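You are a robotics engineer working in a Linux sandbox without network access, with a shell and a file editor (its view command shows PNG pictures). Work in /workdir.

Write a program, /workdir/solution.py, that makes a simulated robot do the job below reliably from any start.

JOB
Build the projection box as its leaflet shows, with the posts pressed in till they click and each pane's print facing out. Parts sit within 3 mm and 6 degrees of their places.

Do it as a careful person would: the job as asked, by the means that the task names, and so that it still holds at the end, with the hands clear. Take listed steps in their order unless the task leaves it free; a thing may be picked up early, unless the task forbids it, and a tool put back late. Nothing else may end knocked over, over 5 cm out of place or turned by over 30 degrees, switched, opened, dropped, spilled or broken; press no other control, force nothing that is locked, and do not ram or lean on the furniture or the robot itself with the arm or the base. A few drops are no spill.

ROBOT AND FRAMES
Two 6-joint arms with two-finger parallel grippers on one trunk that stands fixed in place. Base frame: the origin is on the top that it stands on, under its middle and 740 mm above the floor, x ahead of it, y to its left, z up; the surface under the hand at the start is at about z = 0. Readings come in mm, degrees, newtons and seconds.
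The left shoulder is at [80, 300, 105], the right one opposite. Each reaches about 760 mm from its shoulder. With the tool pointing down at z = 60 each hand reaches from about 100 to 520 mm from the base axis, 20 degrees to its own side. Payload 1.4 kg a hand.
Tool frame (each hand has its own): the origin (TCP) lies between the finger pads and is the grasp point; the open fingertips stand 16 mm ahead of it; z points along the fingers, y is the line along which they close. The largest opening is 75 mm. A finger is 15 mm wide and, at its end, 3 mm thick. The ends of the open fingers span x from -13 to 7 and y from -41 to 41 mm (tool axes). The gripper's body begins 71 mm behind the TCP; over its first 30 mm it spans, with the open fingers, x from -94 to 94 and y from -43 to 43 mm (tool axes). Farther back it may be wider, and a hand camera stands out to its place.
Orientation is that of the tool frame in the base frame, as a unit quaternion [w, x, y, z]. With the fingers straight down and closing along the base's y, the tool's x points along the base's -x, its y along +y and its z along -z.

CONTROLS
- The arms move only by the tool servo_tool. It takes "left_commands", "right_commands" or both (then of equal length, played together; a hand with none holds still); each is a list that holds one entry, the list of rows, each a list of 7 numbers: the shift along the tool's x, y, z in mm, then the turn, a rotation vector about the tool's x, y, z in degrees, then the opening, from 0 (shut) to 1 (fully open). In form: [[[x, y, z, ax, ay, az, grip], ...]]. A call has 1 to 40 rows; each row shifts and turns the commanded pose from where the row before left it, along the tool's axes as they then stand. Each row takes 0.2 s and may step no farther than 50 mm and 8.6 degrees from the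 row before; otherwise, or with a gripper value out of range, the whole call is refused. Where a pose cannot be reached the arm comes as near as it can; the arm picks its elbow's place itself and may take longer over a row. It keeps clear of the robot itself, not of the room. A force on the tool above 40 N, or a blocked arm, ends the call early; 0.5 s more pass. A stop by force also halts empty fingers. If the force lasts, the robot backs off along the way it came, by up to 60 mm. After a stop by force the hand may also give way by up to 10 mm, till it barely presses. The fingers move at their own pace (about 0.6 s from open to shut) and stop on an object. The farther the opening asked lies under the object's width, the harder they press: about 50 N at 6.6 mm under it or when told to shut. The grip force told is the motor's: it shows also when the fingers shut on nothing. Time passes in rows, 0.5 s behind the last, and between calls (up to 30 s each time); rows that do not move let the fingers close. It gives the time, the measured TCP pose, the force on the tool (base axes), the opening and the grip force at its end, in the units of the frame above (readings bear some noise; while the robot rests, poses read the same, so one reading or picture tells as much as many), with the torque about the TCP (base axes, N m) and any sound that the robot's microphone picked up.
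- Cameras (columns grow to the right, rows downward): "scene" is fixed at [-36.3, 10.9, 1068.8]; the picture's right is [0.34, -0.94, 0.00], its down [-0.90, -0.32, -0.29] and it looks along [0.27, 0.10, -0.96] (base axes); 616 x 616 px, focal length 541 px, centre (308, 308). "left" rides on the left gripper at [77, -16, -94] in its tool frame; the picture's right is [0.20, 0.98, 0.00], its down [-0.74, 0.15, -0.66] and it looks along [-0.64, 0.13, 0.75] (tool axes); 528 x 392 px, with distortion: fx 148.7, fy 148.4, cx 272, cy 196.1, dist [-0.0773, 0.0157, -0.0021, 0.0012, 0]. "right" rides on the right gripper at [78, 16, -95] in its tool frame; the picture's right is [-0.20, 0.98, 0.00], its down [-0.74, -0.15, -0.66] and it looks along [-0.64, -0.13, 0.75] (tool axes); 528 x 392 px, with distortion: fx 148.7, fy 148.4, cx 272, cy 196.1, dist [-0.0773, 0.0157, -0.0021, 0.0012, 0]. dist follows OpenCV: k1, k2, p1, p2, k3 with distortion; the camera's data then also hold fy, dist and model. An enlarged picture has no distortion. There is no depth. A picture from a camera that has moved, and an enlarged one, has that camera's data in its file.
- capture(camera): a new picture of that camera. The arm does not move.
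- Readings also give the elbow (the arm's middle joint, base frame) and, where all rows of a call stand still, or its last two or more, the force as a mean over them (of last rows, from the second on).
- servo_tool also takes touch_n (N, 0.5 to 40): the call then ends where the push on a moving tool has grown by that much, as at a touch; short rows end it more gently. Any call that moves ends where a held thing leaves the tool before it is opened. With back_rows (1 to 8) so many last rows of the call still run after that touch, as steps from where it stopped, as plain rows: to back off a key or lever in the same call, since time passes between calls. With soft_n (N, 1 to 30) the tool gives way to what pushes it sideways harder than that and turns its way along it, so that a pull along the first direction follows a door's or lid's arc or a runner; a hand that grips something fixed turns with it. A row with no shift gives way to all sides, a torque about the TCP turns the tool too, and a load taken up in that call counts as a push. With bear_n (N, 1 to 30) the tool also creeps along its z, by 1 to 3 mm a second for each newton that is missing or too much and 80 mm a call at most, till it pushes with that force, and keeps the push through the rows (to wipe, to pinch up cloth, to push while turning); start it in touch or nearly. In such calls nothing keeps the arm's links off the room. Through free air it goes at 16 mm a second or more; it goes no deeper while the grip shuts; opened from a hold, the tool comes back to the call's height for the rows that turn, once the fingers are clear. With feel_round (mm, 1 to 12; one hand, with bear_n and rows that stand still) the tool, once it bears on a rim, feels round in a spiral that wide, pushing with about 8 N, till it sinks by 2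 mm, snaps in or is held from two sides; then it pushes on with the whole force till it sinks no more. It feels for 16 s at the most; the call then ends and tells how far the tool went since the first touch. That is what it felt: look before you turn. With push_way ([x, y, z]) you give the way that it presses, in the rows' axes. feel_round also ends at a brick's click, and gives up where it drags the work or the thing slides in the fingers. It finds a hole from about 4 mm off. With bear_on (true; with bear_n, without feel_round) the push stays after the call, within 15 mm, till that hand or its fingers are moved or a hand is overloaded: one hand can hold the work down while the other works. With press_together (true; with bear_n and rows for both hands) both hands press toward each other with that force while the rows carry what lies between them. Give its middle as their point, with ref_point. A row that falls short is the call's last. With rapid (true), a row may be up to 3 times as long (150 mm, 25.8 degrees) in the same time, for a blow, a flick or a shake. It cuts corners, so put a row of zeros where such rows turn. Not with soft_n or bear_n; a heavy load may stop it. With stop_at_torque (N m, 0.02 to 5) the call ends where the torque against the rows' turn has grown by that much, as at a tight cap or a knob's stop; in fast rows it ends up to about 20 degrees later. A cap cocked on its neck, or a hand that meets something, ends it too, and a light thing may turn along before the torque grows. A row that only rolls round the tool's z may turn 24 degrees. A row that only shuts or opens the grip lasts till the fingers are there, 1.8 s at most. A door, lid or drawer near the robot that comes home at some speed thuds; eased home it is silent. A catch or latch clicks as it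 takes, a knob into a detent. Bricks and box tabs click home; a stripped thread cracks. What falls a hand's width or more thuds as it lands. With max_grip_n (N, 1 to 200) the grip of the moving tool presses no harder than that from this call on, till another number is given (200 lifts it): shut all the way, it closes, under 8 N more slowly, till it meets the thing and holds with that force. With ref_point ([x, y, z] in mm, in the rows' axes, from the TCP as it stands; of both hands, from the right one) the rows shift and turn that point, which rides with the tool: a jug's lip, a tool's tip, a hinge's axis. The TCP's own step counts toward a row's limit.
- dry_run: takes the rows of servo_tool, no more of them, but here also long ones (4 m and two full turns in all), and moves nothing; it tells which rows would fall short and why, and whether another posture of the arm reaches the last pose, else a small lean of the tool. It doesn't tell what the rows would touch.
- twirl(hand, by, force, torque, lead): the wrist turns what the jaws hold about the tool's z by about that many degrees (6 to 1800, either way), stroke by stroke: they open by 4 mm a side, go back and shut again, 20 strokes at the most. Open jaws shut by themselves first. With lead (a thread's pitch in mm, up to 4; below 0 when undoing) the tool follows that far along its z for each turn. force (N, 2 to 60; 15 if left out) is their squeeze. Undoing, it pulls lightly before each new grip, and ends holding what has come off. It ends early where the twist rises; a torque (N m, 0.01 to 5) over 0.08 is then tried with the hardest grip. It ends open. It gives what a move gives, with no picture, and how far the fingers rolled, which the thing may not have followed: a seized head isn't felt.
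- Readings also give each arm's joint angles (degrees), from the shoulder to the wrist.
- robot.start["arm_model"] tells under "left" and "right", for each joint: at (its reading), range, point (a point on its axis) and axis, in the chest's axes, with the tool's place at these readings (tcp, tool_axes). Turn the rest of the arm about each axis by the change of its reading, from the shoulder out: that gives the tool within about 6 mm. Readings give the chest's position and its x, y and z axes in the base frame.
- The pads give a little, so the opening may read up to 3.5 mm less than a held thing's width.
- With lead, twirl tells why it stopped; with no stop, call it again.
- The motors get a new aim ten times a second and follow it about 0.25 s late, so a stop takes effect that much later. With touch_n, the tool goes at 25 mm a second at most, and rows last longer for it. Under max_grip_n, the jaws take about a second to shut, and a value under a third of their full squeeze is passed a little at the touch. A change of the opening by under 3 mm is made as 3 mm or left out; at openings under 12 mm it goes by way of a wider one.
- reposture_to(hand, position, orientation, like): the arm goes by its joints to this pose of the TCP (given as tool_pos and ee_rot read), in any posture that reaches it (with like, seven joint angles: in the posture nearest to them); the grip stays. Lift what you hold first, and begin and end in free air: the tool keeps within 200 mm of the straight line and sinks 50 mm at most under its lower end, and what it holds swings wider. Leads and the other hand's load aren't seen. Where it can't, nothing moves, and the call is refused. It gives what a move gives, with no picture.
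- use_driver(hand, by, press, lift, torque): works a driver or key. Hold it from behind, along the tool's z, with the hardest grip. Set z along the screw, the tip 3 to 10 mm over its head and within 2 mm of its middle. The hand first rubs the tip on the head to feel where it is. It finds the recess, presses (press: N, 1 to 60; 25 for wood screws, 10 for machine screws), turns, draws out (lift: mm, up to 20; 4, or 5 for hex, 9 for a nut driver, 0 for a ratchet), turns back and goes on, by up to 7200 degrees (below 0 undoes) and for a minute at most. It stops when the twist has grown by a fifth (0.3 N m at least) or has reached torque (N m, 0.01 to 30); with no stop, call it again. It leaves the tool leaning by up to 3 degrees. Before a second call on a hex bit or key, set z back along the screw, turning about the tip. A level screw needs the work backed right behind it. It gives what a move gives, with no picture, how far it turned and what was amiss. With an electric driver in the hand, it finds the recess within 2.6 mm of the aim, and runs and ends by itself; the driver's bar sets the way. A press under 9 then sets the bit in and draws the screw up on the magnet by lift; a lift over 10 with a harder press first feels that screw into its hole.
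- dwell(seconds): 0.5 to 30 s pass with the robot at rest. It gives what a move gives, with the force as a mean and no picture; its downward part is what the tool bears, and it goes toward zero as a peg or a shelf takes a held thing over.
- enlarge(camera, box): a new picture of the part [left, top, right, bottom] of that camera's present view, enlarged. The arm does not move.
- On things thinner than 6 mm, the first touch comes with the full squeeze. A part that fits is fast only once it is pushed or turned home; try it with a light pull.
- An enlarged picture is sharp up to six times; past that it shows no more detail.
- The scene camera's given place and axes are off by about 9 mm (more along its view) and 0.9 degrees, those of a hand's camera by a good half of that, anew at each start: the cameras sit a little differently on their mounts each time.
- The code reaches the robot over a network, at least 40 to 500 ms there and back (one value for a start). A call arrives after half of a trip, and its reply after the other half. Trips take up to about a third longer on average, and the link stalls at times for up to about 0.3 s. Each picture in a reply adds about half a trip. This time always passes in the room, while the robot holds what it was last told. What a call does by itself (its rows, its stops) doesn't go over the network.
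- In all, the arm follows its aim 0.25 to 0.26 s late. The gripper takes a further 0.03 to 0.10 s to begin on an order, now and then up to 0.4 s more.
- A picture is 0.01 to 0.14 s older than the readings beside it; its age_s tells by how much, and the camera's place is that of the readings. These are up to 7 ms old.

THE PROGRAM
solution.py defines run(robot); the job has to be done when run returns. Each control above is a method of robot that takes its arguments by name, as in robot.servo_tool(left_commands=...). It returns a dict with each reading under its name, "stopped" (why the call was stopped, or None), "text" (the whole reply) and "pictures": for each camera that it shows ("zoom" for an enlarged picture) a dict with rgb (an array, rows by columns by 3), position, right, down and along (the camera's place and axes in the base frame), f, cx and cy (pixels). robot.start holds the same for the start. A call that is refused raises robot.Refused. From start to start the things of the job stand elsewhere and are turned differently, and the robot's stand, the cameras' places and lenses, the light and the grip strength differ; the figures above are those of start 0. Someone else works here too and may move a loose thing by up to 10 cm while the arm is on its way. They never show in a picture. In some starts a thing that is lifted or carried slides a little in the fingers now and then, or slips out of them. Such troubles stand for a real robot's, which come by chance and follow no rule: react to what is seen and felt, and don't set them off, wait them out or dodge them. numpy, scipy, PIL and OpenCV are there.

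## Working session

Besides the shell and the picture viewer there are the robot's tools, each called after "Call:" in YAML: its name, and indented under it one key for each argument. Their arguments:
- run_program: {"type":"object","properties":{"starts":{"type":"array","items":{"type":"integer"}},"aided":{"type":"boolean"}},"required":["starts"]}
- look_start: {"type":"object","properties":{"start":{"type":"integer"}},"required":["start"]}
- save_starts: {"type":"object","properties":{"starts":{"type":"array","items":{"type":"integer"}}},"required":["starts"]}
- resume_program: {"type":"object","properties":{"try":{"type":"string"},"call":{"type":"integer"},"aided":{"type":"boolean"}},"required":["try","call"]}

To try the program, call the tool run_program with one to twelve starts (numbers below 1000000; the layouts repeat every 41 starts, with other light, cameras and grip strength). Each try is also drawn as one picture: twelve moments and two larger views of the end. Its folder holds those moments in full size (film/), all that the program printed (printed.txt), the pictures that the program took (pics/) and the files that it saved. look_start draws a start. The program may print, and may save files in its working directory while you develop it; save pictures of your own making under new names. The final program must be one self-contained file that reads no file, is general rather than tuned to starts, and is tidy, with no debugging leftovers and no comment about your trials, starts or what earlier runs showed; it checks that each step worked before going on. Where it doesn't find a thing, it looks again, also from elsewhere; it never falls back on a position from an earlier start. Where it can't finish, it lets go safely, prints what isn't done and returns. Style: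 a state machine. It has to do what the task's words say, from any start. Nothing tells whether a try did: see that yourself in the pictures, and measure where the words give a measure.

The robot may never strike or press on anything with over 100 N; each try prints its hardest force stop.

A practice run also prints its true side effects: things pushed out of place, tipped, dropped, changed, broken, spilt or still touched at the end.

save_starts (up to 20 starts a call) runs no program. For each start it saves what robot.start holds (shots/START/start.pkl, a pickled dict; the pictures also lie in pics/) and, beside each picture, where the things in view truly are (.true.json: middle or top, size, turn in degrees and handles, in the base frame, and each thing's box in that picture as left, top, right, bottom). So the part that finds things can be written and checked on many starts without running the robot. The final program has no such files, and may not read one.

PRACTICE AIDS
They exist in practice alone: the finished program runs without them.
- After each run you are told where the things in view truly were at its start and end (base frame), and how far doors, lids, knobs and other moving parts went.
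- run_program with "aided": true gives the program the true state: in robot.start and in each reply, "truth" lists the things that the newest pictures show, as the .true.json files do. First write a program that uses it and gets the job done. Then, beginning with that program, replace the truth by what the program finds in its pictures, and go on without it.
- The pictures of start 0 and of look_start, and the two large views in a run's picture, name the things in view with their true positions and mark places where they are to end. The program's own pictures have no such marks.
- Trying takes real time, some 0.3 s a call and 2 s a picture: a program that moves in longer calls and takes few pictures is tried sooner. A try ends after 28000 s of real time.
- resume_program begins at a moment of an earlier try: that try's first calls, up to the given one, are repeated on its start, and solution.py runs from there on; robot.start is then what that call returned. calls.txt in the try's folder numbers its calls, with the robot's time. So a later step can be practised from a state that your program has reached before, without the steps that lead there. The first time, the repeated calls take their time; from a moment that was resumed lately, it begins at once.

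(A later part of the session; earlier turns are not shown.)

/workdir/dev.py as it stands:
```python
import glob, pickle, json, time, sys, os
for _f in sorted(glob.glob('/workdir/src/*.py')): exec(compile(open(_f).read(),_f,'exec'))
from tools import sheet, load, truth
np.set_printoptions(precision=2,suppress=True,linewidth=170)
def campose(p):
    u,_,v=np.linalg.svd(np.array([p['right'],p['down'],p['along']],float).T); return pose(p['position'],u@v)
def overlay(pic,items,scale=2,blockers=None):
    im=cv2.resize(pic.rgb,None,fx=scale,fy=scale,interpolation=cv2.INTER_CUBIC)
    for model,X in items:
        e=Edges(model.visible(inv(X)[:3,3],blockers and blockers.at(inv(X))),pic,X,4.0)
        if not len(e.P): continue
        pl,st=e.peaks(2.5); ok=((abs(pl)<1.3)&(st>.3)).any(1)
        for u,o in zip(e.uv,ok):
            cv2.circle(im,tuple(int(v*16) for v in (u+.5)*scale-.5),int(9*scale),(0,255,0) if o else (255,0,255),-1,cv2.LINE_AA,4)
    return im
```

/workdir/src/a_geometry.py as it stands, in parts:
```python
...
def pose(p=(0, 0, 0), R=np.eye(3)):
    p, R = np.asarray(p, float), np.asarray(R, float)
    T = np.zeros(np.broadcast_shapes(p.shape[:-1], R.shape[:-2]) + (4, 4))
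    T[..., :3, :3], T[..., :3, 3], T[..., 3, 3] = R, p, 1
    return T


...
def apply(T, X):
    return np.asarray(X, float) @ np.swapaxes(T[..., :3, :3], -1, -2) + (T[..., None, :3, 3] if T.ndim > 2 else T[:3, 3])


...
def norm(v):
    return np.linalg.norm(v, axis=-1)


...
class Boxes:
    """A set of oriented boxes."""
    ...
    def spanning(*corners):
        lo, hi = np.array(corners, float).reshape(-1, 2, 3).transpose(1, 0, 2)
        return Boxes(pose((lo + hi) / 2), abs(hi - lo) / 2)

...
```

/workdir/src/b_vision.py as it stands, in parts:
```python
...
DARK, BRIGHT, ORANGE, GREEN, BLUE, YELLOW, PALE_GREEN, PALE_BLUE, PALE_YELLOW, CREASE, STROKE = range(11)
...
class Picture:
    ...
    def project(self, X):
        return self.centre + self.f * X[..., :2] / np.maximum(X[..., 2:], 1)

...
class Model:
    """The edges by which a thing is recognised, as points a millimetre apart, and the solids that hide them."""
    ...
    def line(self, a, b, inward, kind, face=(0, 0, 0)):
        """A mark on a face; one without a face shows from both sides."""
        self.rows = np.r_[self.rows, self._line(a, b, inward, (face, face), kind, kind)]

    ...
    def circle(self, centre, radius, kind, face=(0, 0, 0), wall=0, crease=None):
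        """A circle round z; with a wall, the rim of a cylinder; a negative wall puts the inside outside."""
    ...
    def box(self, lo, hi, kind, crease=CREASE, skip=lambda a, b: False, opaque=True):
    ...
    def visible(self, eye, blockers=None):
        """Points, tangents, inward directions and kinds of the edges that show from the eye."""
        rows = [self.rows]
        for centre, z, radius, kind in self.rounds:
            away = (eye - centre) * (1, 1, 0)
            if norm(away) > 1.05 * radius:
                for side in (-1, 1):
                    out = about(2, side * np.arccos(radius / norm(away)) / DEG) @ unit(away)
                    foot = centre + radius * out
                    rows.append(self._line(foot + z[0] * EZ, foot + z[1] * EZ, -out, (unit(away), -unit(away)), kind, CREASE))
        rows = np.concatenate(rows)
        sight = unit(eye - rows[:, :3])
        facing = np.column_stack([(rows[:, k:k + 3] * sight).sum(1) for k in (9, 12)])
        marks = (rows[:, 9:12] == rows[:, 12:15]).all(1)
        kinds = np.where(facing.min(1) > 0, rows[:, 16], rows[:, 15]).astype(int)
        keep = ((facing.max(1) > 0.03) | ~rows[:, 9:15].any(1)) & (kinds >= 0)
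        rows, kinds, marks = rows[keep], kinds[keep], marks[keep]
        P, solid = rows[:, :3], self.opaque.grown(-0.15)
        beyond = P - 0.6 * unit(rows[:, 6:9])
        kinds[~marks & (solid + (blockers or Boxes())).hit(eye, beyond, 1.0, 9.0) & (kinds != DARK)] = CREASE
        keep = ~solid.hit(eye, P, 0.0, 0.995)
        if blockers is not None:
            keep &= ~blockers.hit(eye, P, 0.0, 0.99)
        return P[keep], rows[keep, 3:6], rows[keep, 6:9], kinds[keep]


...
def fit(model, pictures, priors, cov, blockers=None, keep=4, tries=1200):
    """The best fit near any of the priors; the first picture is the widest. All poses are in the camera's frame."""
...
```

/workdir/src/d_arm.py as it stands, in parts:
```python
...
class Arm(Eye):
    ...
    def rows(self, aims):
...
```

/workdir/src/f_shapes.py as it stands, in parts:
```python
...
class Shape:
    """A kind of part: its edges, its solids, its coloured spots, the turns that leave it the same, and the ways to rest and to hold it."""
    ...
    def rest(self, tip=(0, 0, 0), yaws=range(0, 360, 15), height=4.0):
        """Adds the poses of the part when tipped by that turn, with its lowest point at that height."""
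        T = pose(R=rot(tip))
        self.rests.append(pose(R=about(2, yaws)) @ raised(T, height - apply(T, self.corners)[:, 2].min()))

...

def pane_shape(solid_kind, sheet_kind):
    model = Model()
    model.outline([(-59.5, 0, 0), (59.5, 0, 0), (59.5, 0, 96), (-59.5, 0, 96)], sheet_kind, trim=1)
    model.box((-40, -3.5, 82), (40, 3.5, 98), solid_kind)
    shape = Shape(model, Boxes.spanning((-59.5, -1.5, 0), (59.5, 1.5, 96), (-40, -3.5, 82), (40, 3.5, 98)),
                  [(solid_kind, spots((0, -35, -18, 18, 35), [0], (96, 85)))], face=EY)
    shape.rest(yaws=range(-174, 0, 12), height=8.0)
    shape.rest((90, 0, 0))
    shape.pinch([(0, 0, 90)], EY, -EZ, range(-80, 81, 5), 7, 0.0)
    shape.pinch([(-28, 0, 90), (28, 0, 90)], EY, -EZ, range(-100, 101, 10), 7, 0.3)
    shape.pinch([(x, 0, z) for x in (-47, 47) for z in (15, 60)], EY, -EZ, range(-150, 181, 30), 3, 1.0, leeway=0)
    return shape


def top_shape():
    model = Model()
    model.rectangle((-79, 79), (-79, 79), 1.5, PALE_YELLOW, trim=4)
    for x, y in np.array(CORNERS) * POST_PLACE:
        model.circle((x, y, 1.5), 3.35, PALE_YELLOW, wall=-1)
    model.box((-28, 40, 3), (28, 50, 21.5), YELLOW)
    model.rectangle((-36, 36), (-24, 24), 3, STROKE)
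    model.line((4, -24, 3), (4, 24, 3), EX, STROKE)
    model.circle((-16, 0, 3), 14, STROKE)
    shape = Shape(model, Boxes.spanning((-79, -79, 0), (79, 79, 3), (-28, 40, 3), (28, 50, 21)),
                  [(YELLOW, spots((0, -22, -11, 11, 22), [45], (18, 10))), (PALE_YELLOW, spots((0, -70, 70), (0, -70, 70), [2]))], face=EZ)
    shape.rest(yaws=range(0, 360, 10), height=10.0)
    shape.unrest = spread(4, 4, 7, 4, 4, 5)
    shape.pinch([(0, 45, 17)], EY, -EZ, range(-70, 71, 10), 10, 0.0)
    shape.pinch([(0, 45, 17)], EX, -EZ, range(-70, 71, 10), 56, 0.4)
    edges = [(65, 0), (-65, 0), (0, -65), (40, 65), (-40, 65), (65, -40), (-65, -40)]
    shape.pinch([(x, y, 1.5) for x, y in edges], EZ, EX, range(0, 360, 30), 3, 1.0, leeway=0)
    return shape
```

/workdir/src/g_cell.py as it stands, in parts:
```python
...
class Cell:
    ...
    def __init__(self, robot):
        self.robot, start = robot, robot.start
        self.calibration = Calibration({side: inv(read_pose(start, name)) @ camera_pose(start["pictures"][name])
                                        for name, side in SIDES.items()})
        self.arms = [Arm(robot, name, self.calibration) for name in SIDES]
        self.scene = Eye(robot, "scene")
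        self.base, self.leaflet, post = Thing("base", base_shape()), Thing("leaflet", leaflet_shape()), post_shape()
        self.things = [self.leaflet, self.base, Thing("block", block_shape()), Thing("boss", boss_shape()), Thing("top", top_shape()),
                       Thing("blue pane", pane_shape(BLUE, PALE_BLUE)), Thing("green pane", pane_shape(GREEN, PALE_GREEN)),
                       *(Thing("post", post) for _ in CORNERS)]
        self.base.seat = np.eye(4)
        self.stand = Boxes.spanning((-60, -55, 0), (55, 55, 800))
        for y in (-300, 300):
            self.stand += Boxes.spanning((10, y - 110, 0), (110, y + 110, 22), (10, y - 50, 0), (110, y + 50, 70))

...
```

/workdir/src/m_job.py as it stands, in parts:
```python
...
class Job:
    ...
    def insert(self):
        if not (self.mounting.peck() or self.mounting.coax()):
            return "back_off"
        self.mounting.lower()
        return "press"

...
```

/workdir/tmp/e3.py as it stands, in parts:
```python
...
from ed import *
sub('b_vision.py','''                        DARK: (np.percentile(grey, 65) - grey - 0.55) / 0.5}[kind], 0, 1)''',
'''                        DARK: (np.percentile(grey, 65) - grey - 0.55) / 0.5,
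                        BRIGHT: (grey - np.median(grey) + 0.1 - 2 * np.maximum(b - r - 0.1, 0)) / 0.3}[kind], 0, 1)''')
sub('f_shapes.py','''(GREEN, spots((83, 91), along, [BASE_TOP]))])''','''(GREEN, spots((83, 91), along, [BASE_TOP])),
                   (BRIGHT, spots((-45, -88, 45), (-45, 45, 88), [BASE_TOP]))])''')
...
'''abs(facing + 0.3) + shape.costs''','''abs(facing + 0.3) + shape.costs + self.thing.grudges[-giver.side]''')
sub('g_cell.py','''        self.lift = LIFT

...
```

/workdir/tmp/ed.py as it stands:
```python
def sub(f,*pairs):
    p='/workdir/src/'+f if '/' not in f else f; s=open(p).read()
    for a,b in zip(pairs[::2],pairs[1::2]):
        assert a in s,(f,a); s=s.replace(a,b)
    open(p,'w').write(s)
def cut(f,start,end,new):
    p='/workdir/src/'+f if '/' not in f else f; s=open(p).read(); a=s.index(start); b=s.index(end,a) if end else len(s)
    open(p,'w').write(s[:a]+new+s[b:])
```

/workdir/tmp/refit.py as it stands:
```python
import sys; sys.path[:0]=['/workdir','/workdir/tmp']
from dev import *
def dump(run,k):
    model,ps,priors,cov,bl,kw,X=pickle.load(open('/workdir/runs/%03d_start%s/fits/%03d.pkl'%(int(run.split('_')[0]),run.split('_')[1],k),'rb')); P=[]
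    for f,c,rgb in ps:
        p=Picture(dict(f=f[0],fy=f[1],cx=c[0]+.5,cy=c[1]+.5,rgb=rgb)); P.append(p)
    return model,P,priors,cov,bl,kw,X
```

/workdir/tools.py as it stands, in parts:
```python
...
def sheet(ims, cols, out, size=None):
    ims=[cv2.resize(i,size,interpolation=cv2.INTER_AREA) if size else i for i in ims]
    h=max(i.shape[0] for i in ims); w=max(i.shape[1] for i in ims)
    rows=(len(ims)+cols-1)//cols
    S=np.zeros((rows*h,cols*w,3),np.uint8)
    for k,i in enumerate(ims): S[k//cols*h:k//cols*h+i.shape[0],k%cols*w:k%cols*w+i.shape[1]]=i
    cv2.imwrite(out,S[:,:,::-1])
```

View /workdir/tmp/v.png

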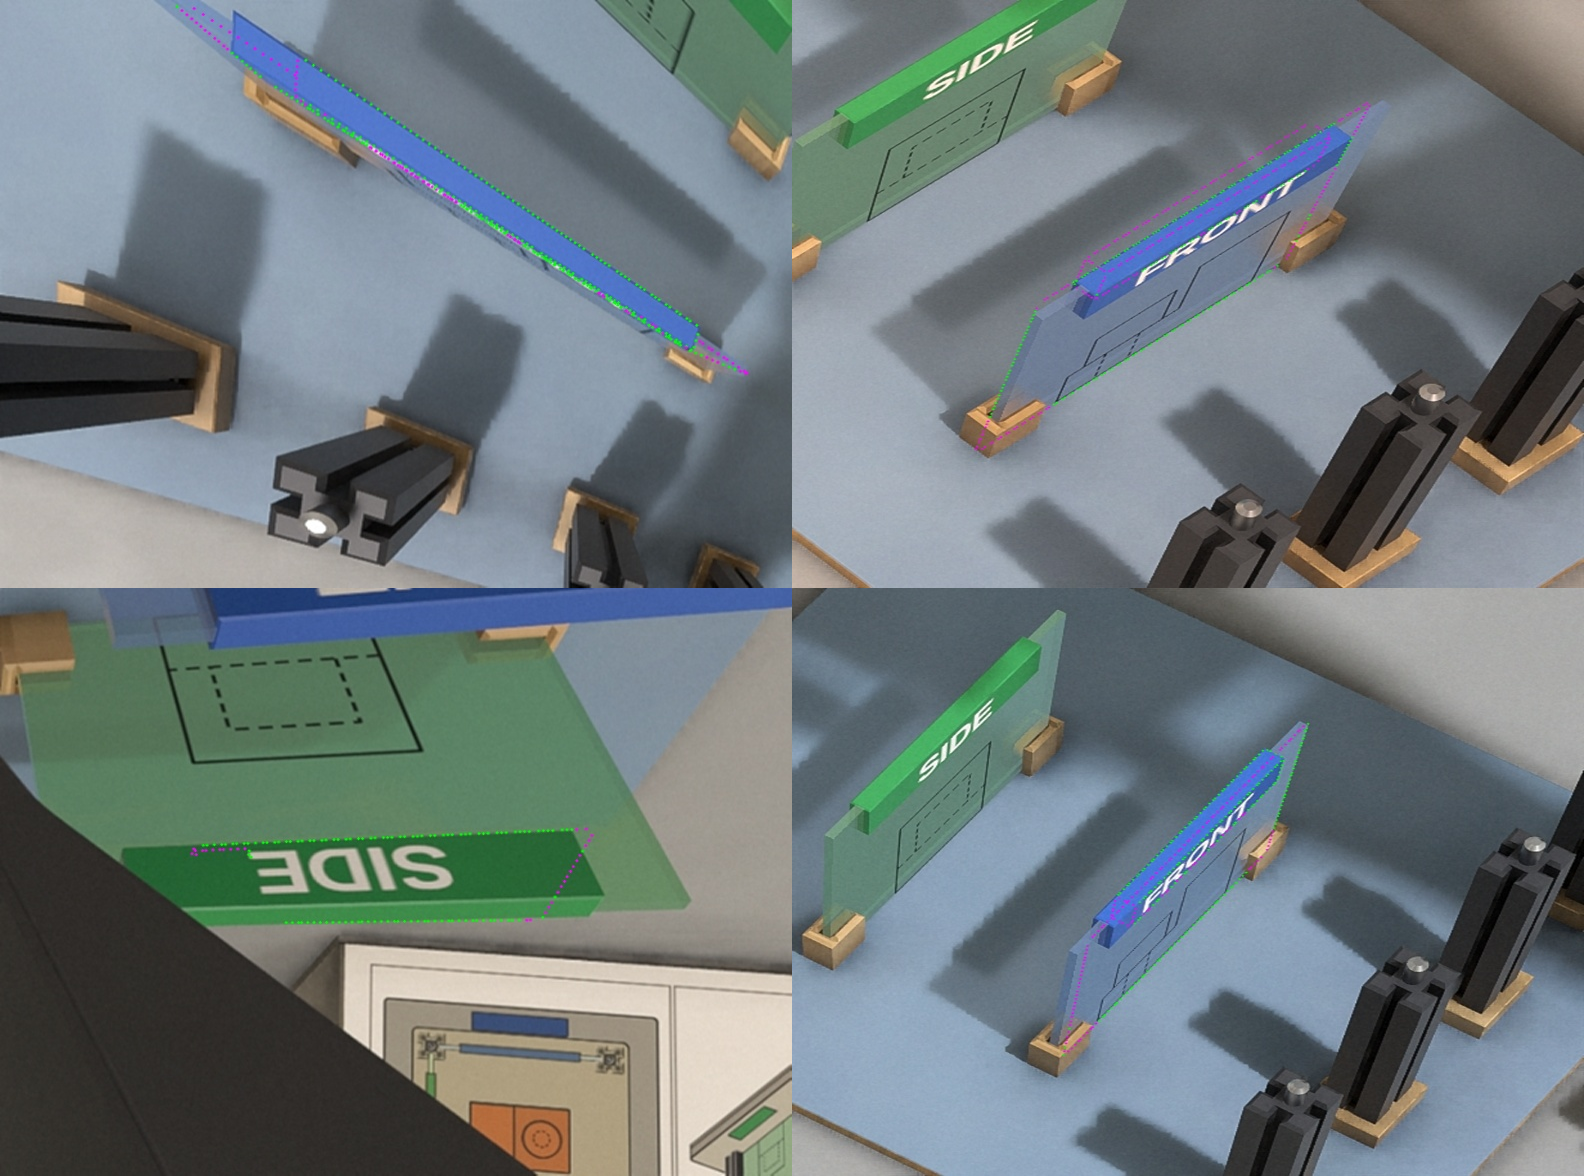

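```bash
cd /workdir && cat > tmp/pn.py <<'E'
from refit import *
def mk(kind,sheet,hw=40,z0=82,z1=98,ht=3.5,H=96):
    m=Model(); m.box((-59.5,-1.5,0),(59.5,1.5,H),sheet,-1,opaque=False); m.box((-hw,-ht,z0),(hw,ht,z1),kind); return m
ims=[]
for run,k,kind,sh in (('36_4',6,BLUE,PALE_BLUE),('36_12',46,BLUE,PALE_BLUE),('36_4',10,GREEN,PALE_GREEN),('36_12',16,GREEN,PALE_GREEN)):
    model,P,priors,cov,bl,kw,X=dump(run,k); m=mk(kind,sh)
    f=fit(m,P,[X]+list(priors),cov,bl,8,4000); print(f.share,f.count)
    u,v=np.meshgrid(np.arange(780)/6-65,105-np.arange(660)/6)
    Q=np.stack([u,np.where((v>82)&(abs(u)<41),-3.5,-1.5),v],-1); uv=P[0].project(apply(f.X,Q.reshape(-1,3))).reshape(660,780,2).astype(np.float32)
    ims.append(cv2.resize(overlay(P[0],[(m,f.X)],1.5,bl),(780,660)))
sheet(ims,2,'/workdir/tmp/v.png')
E
cd tmp && python pn.py
```

```text
0.5892857142857143 448
0.6089238845144357 381
0.5995525727069351 447
0.6031331592689295 383
```

View /workdir/tmp/v.png

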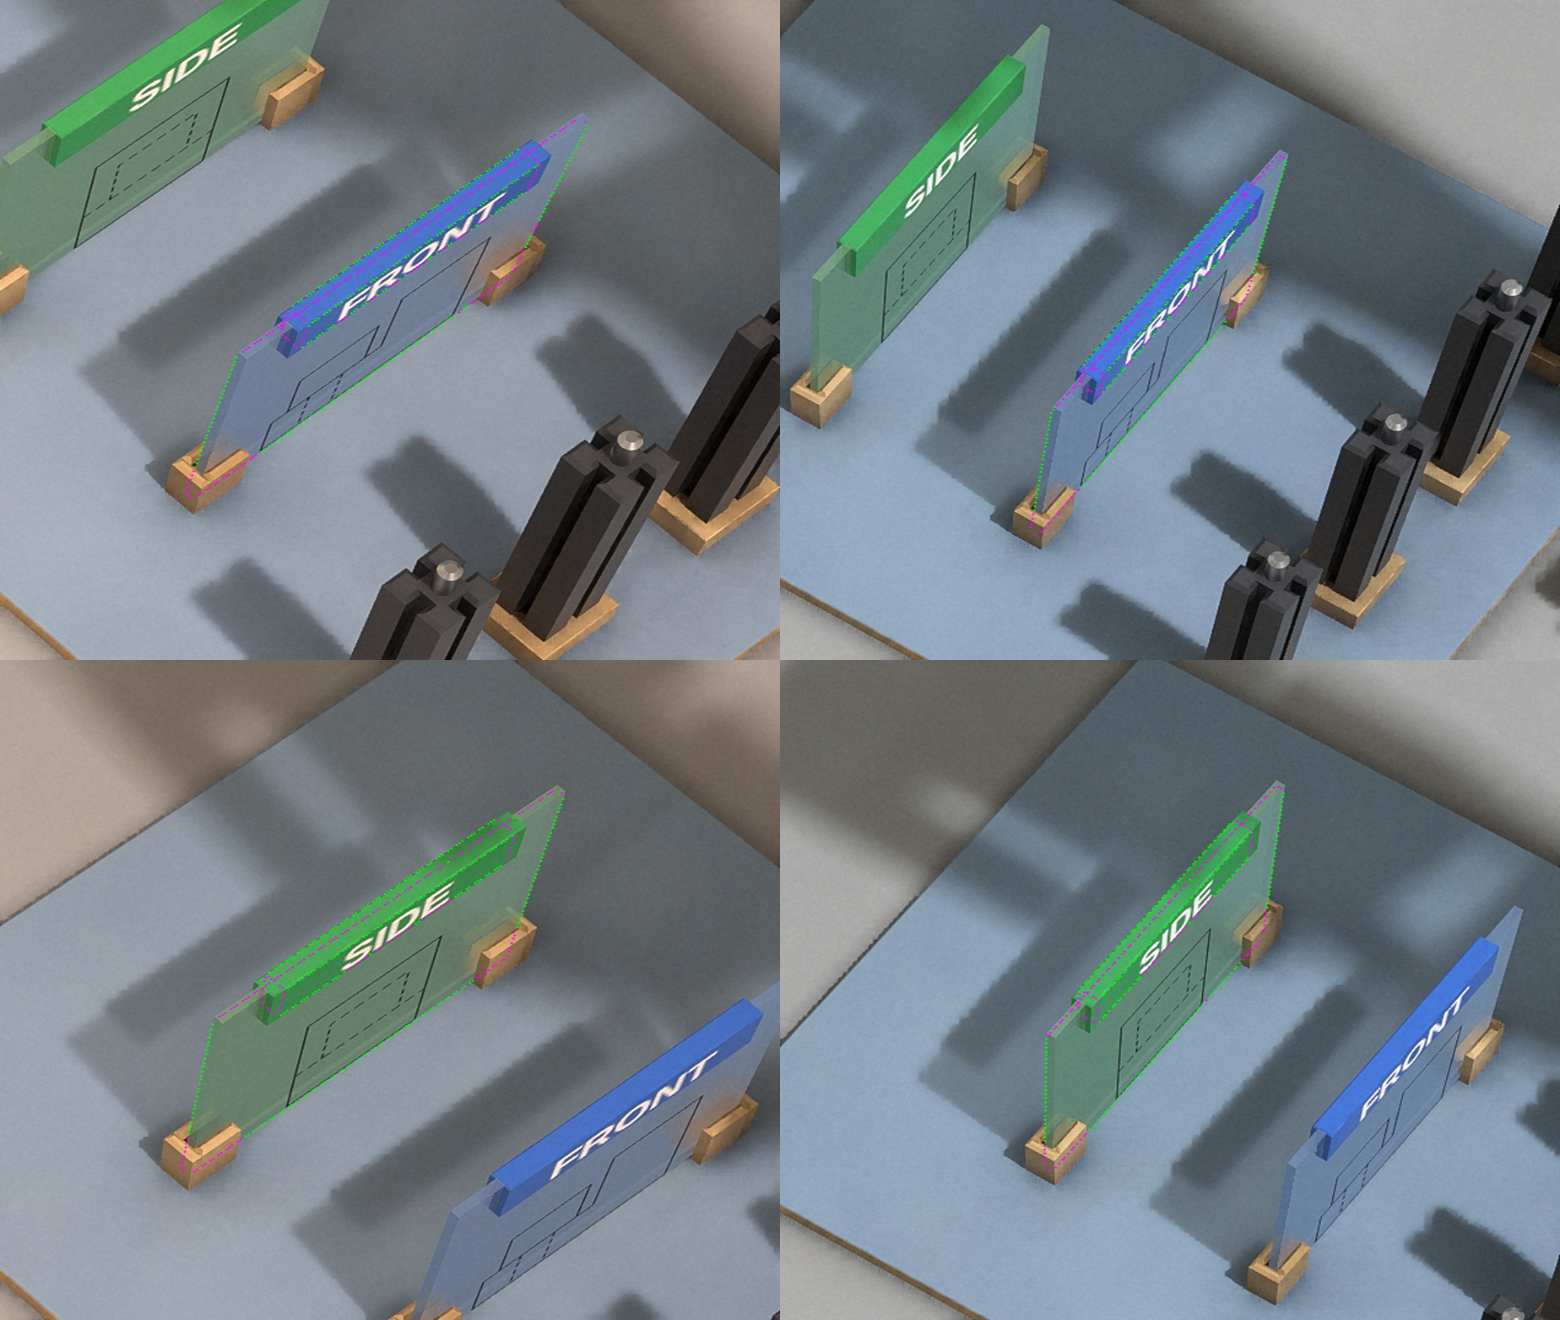

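```bash
cd /workdir && cat > tmp/e5.py <<'E'
import sys; sys.path.insert(0,'/workdir/tmp')
from ed import *
sub('b_vision.py','''        keep = ~solid.hit(eye, P, 0.0, 0.995)
        if blockers is not None:
            keep &= ~blockers.hit(eye, P, 0.0, 0.99)''','''        keep = ~solid.hit(eye, P, 0.0, 1 - 0.8 / norm(eye))
        if blockers is not None:
            keep &= ~blockers.hit(eye, P, 0.0, 1 - 2.0 / norm(eye))''')
cut('f_shapes.py','def pane_shape(','    shape = Shape(model, Boxes.spanning((-59.5','''def pane_shape(solid_kind, sheet_kind, *strokes):
    """A pane with its print, given as runs of (x, z) points, on the face toward -y."""
    model = Model()
    model.box((-59.5, -1.5, 0), (59.5, 1.5, 96), sheet_kind, -1, opaque=False)
    model.box((-40, -3.5, 82), (40, 3.5, 98), solid_kind, -1)
    for stroke in strokes:
        for (x0, z0), (x1, z1) in zip(stroke, stroke[1:]):
            model.line((x0, -1.6, z0), (x1, -1.6, z1), EX if x0 == x1 else EZ, STROKE)
''')
sub('f_shapes.py','''    shape.rest(yaws=range(-174, 0, 12), height=8.0)
''','''    shape.socket = Boxes.spanning((-65, -7, 0), (-40, 7, 20), (40, -7, 0), (65, 7, 20))
    shape.rest(yaws=range(-174, 0, 12), height=8.0)
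''','''def top_shape():''','''def front_shape():
    return pane_shape(BLUE, PALE_BLUE, [(-36, 2), (-36, 22), (4, 22), (4, 54), (36, 54), (36, 2)], [(-30, 22), (-30, 44), (-2, 44), (-2, 22)])


def side_shape():
    return pane_shape(GREEN, PALE_GREEN, [(-24, 2), (-24, 54), (24, 54), (24, 2)])


def top_shape():''')
sub('g_cell.py','pane_shape(BLUE, PALE_BLUE)','front_shape()','pane_shape(GREEN, PALE_GREEN)','side_shape()')
E
python tmp/e5.py; cat > tmp/pn.py <<'E'
from refit import *
ims=[]
for run,k,mk in (('36_4',6,front_shape),('36_12',46,front_shape),('36_4',10,side_shape),('36_1',36,side_shape)):
    model,P,priors,cov,bl,kw,X=dump(run,k); sh=mk(); m=sh.model
    if k==36:
        from plantest import alltruth
        job=__import__('ck').ck('36_1','119_choose'); B=[t for t in job.cell.things if t.name=='blue pane'][0].T; G=[t for t in job.cell.things if t.name=='green pane'][0].T
        priors=[X@inv(G)@B@pose((0,84,0))]; X=priors[0]; bl=None
    f=fit(m,P,[X]+list(priors),cov,bl,8,4000); print(f.share,f.count)
    f=fit(m,P,[f.X],cov/4,(bl or Boxes())+sh.socket.at(f.X),8,4000); print(f.share,f.count)
    u,v=np.meshgrid(np.arange(780)/6-65,105-np.arange(660)/6)
    Q=np.stack([u,np.where((v>82)&(abs(u)<41),-3.5,-1.5),v],-1); uv=P[0].project(apply(f.X,Q.reshape(-1,3))).reshape(660,780,2).astype(np.float32)
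    im=cv2.remap(P[0].rgb,uv,None,cv2.INTER_CUBIC)
    for p in m.rows[::2,:3]: cv2.circle(im,(int((p[0]+65)*6),int((105-p[2])*6)),1,(255,0,0),-1)
    ims.append(im)
sheet(ims,2,'/workdir/tmp/v.png')
E
cd tmp && python pn.py
```

```text
0.7562642369020501 439
0.8051282051282052 390
0.7459893048128342 374
0.8 335
0.7289002557544757 391
0.791907514450867 346
0.46993318485523383 449
0.5249406175771971 421
```

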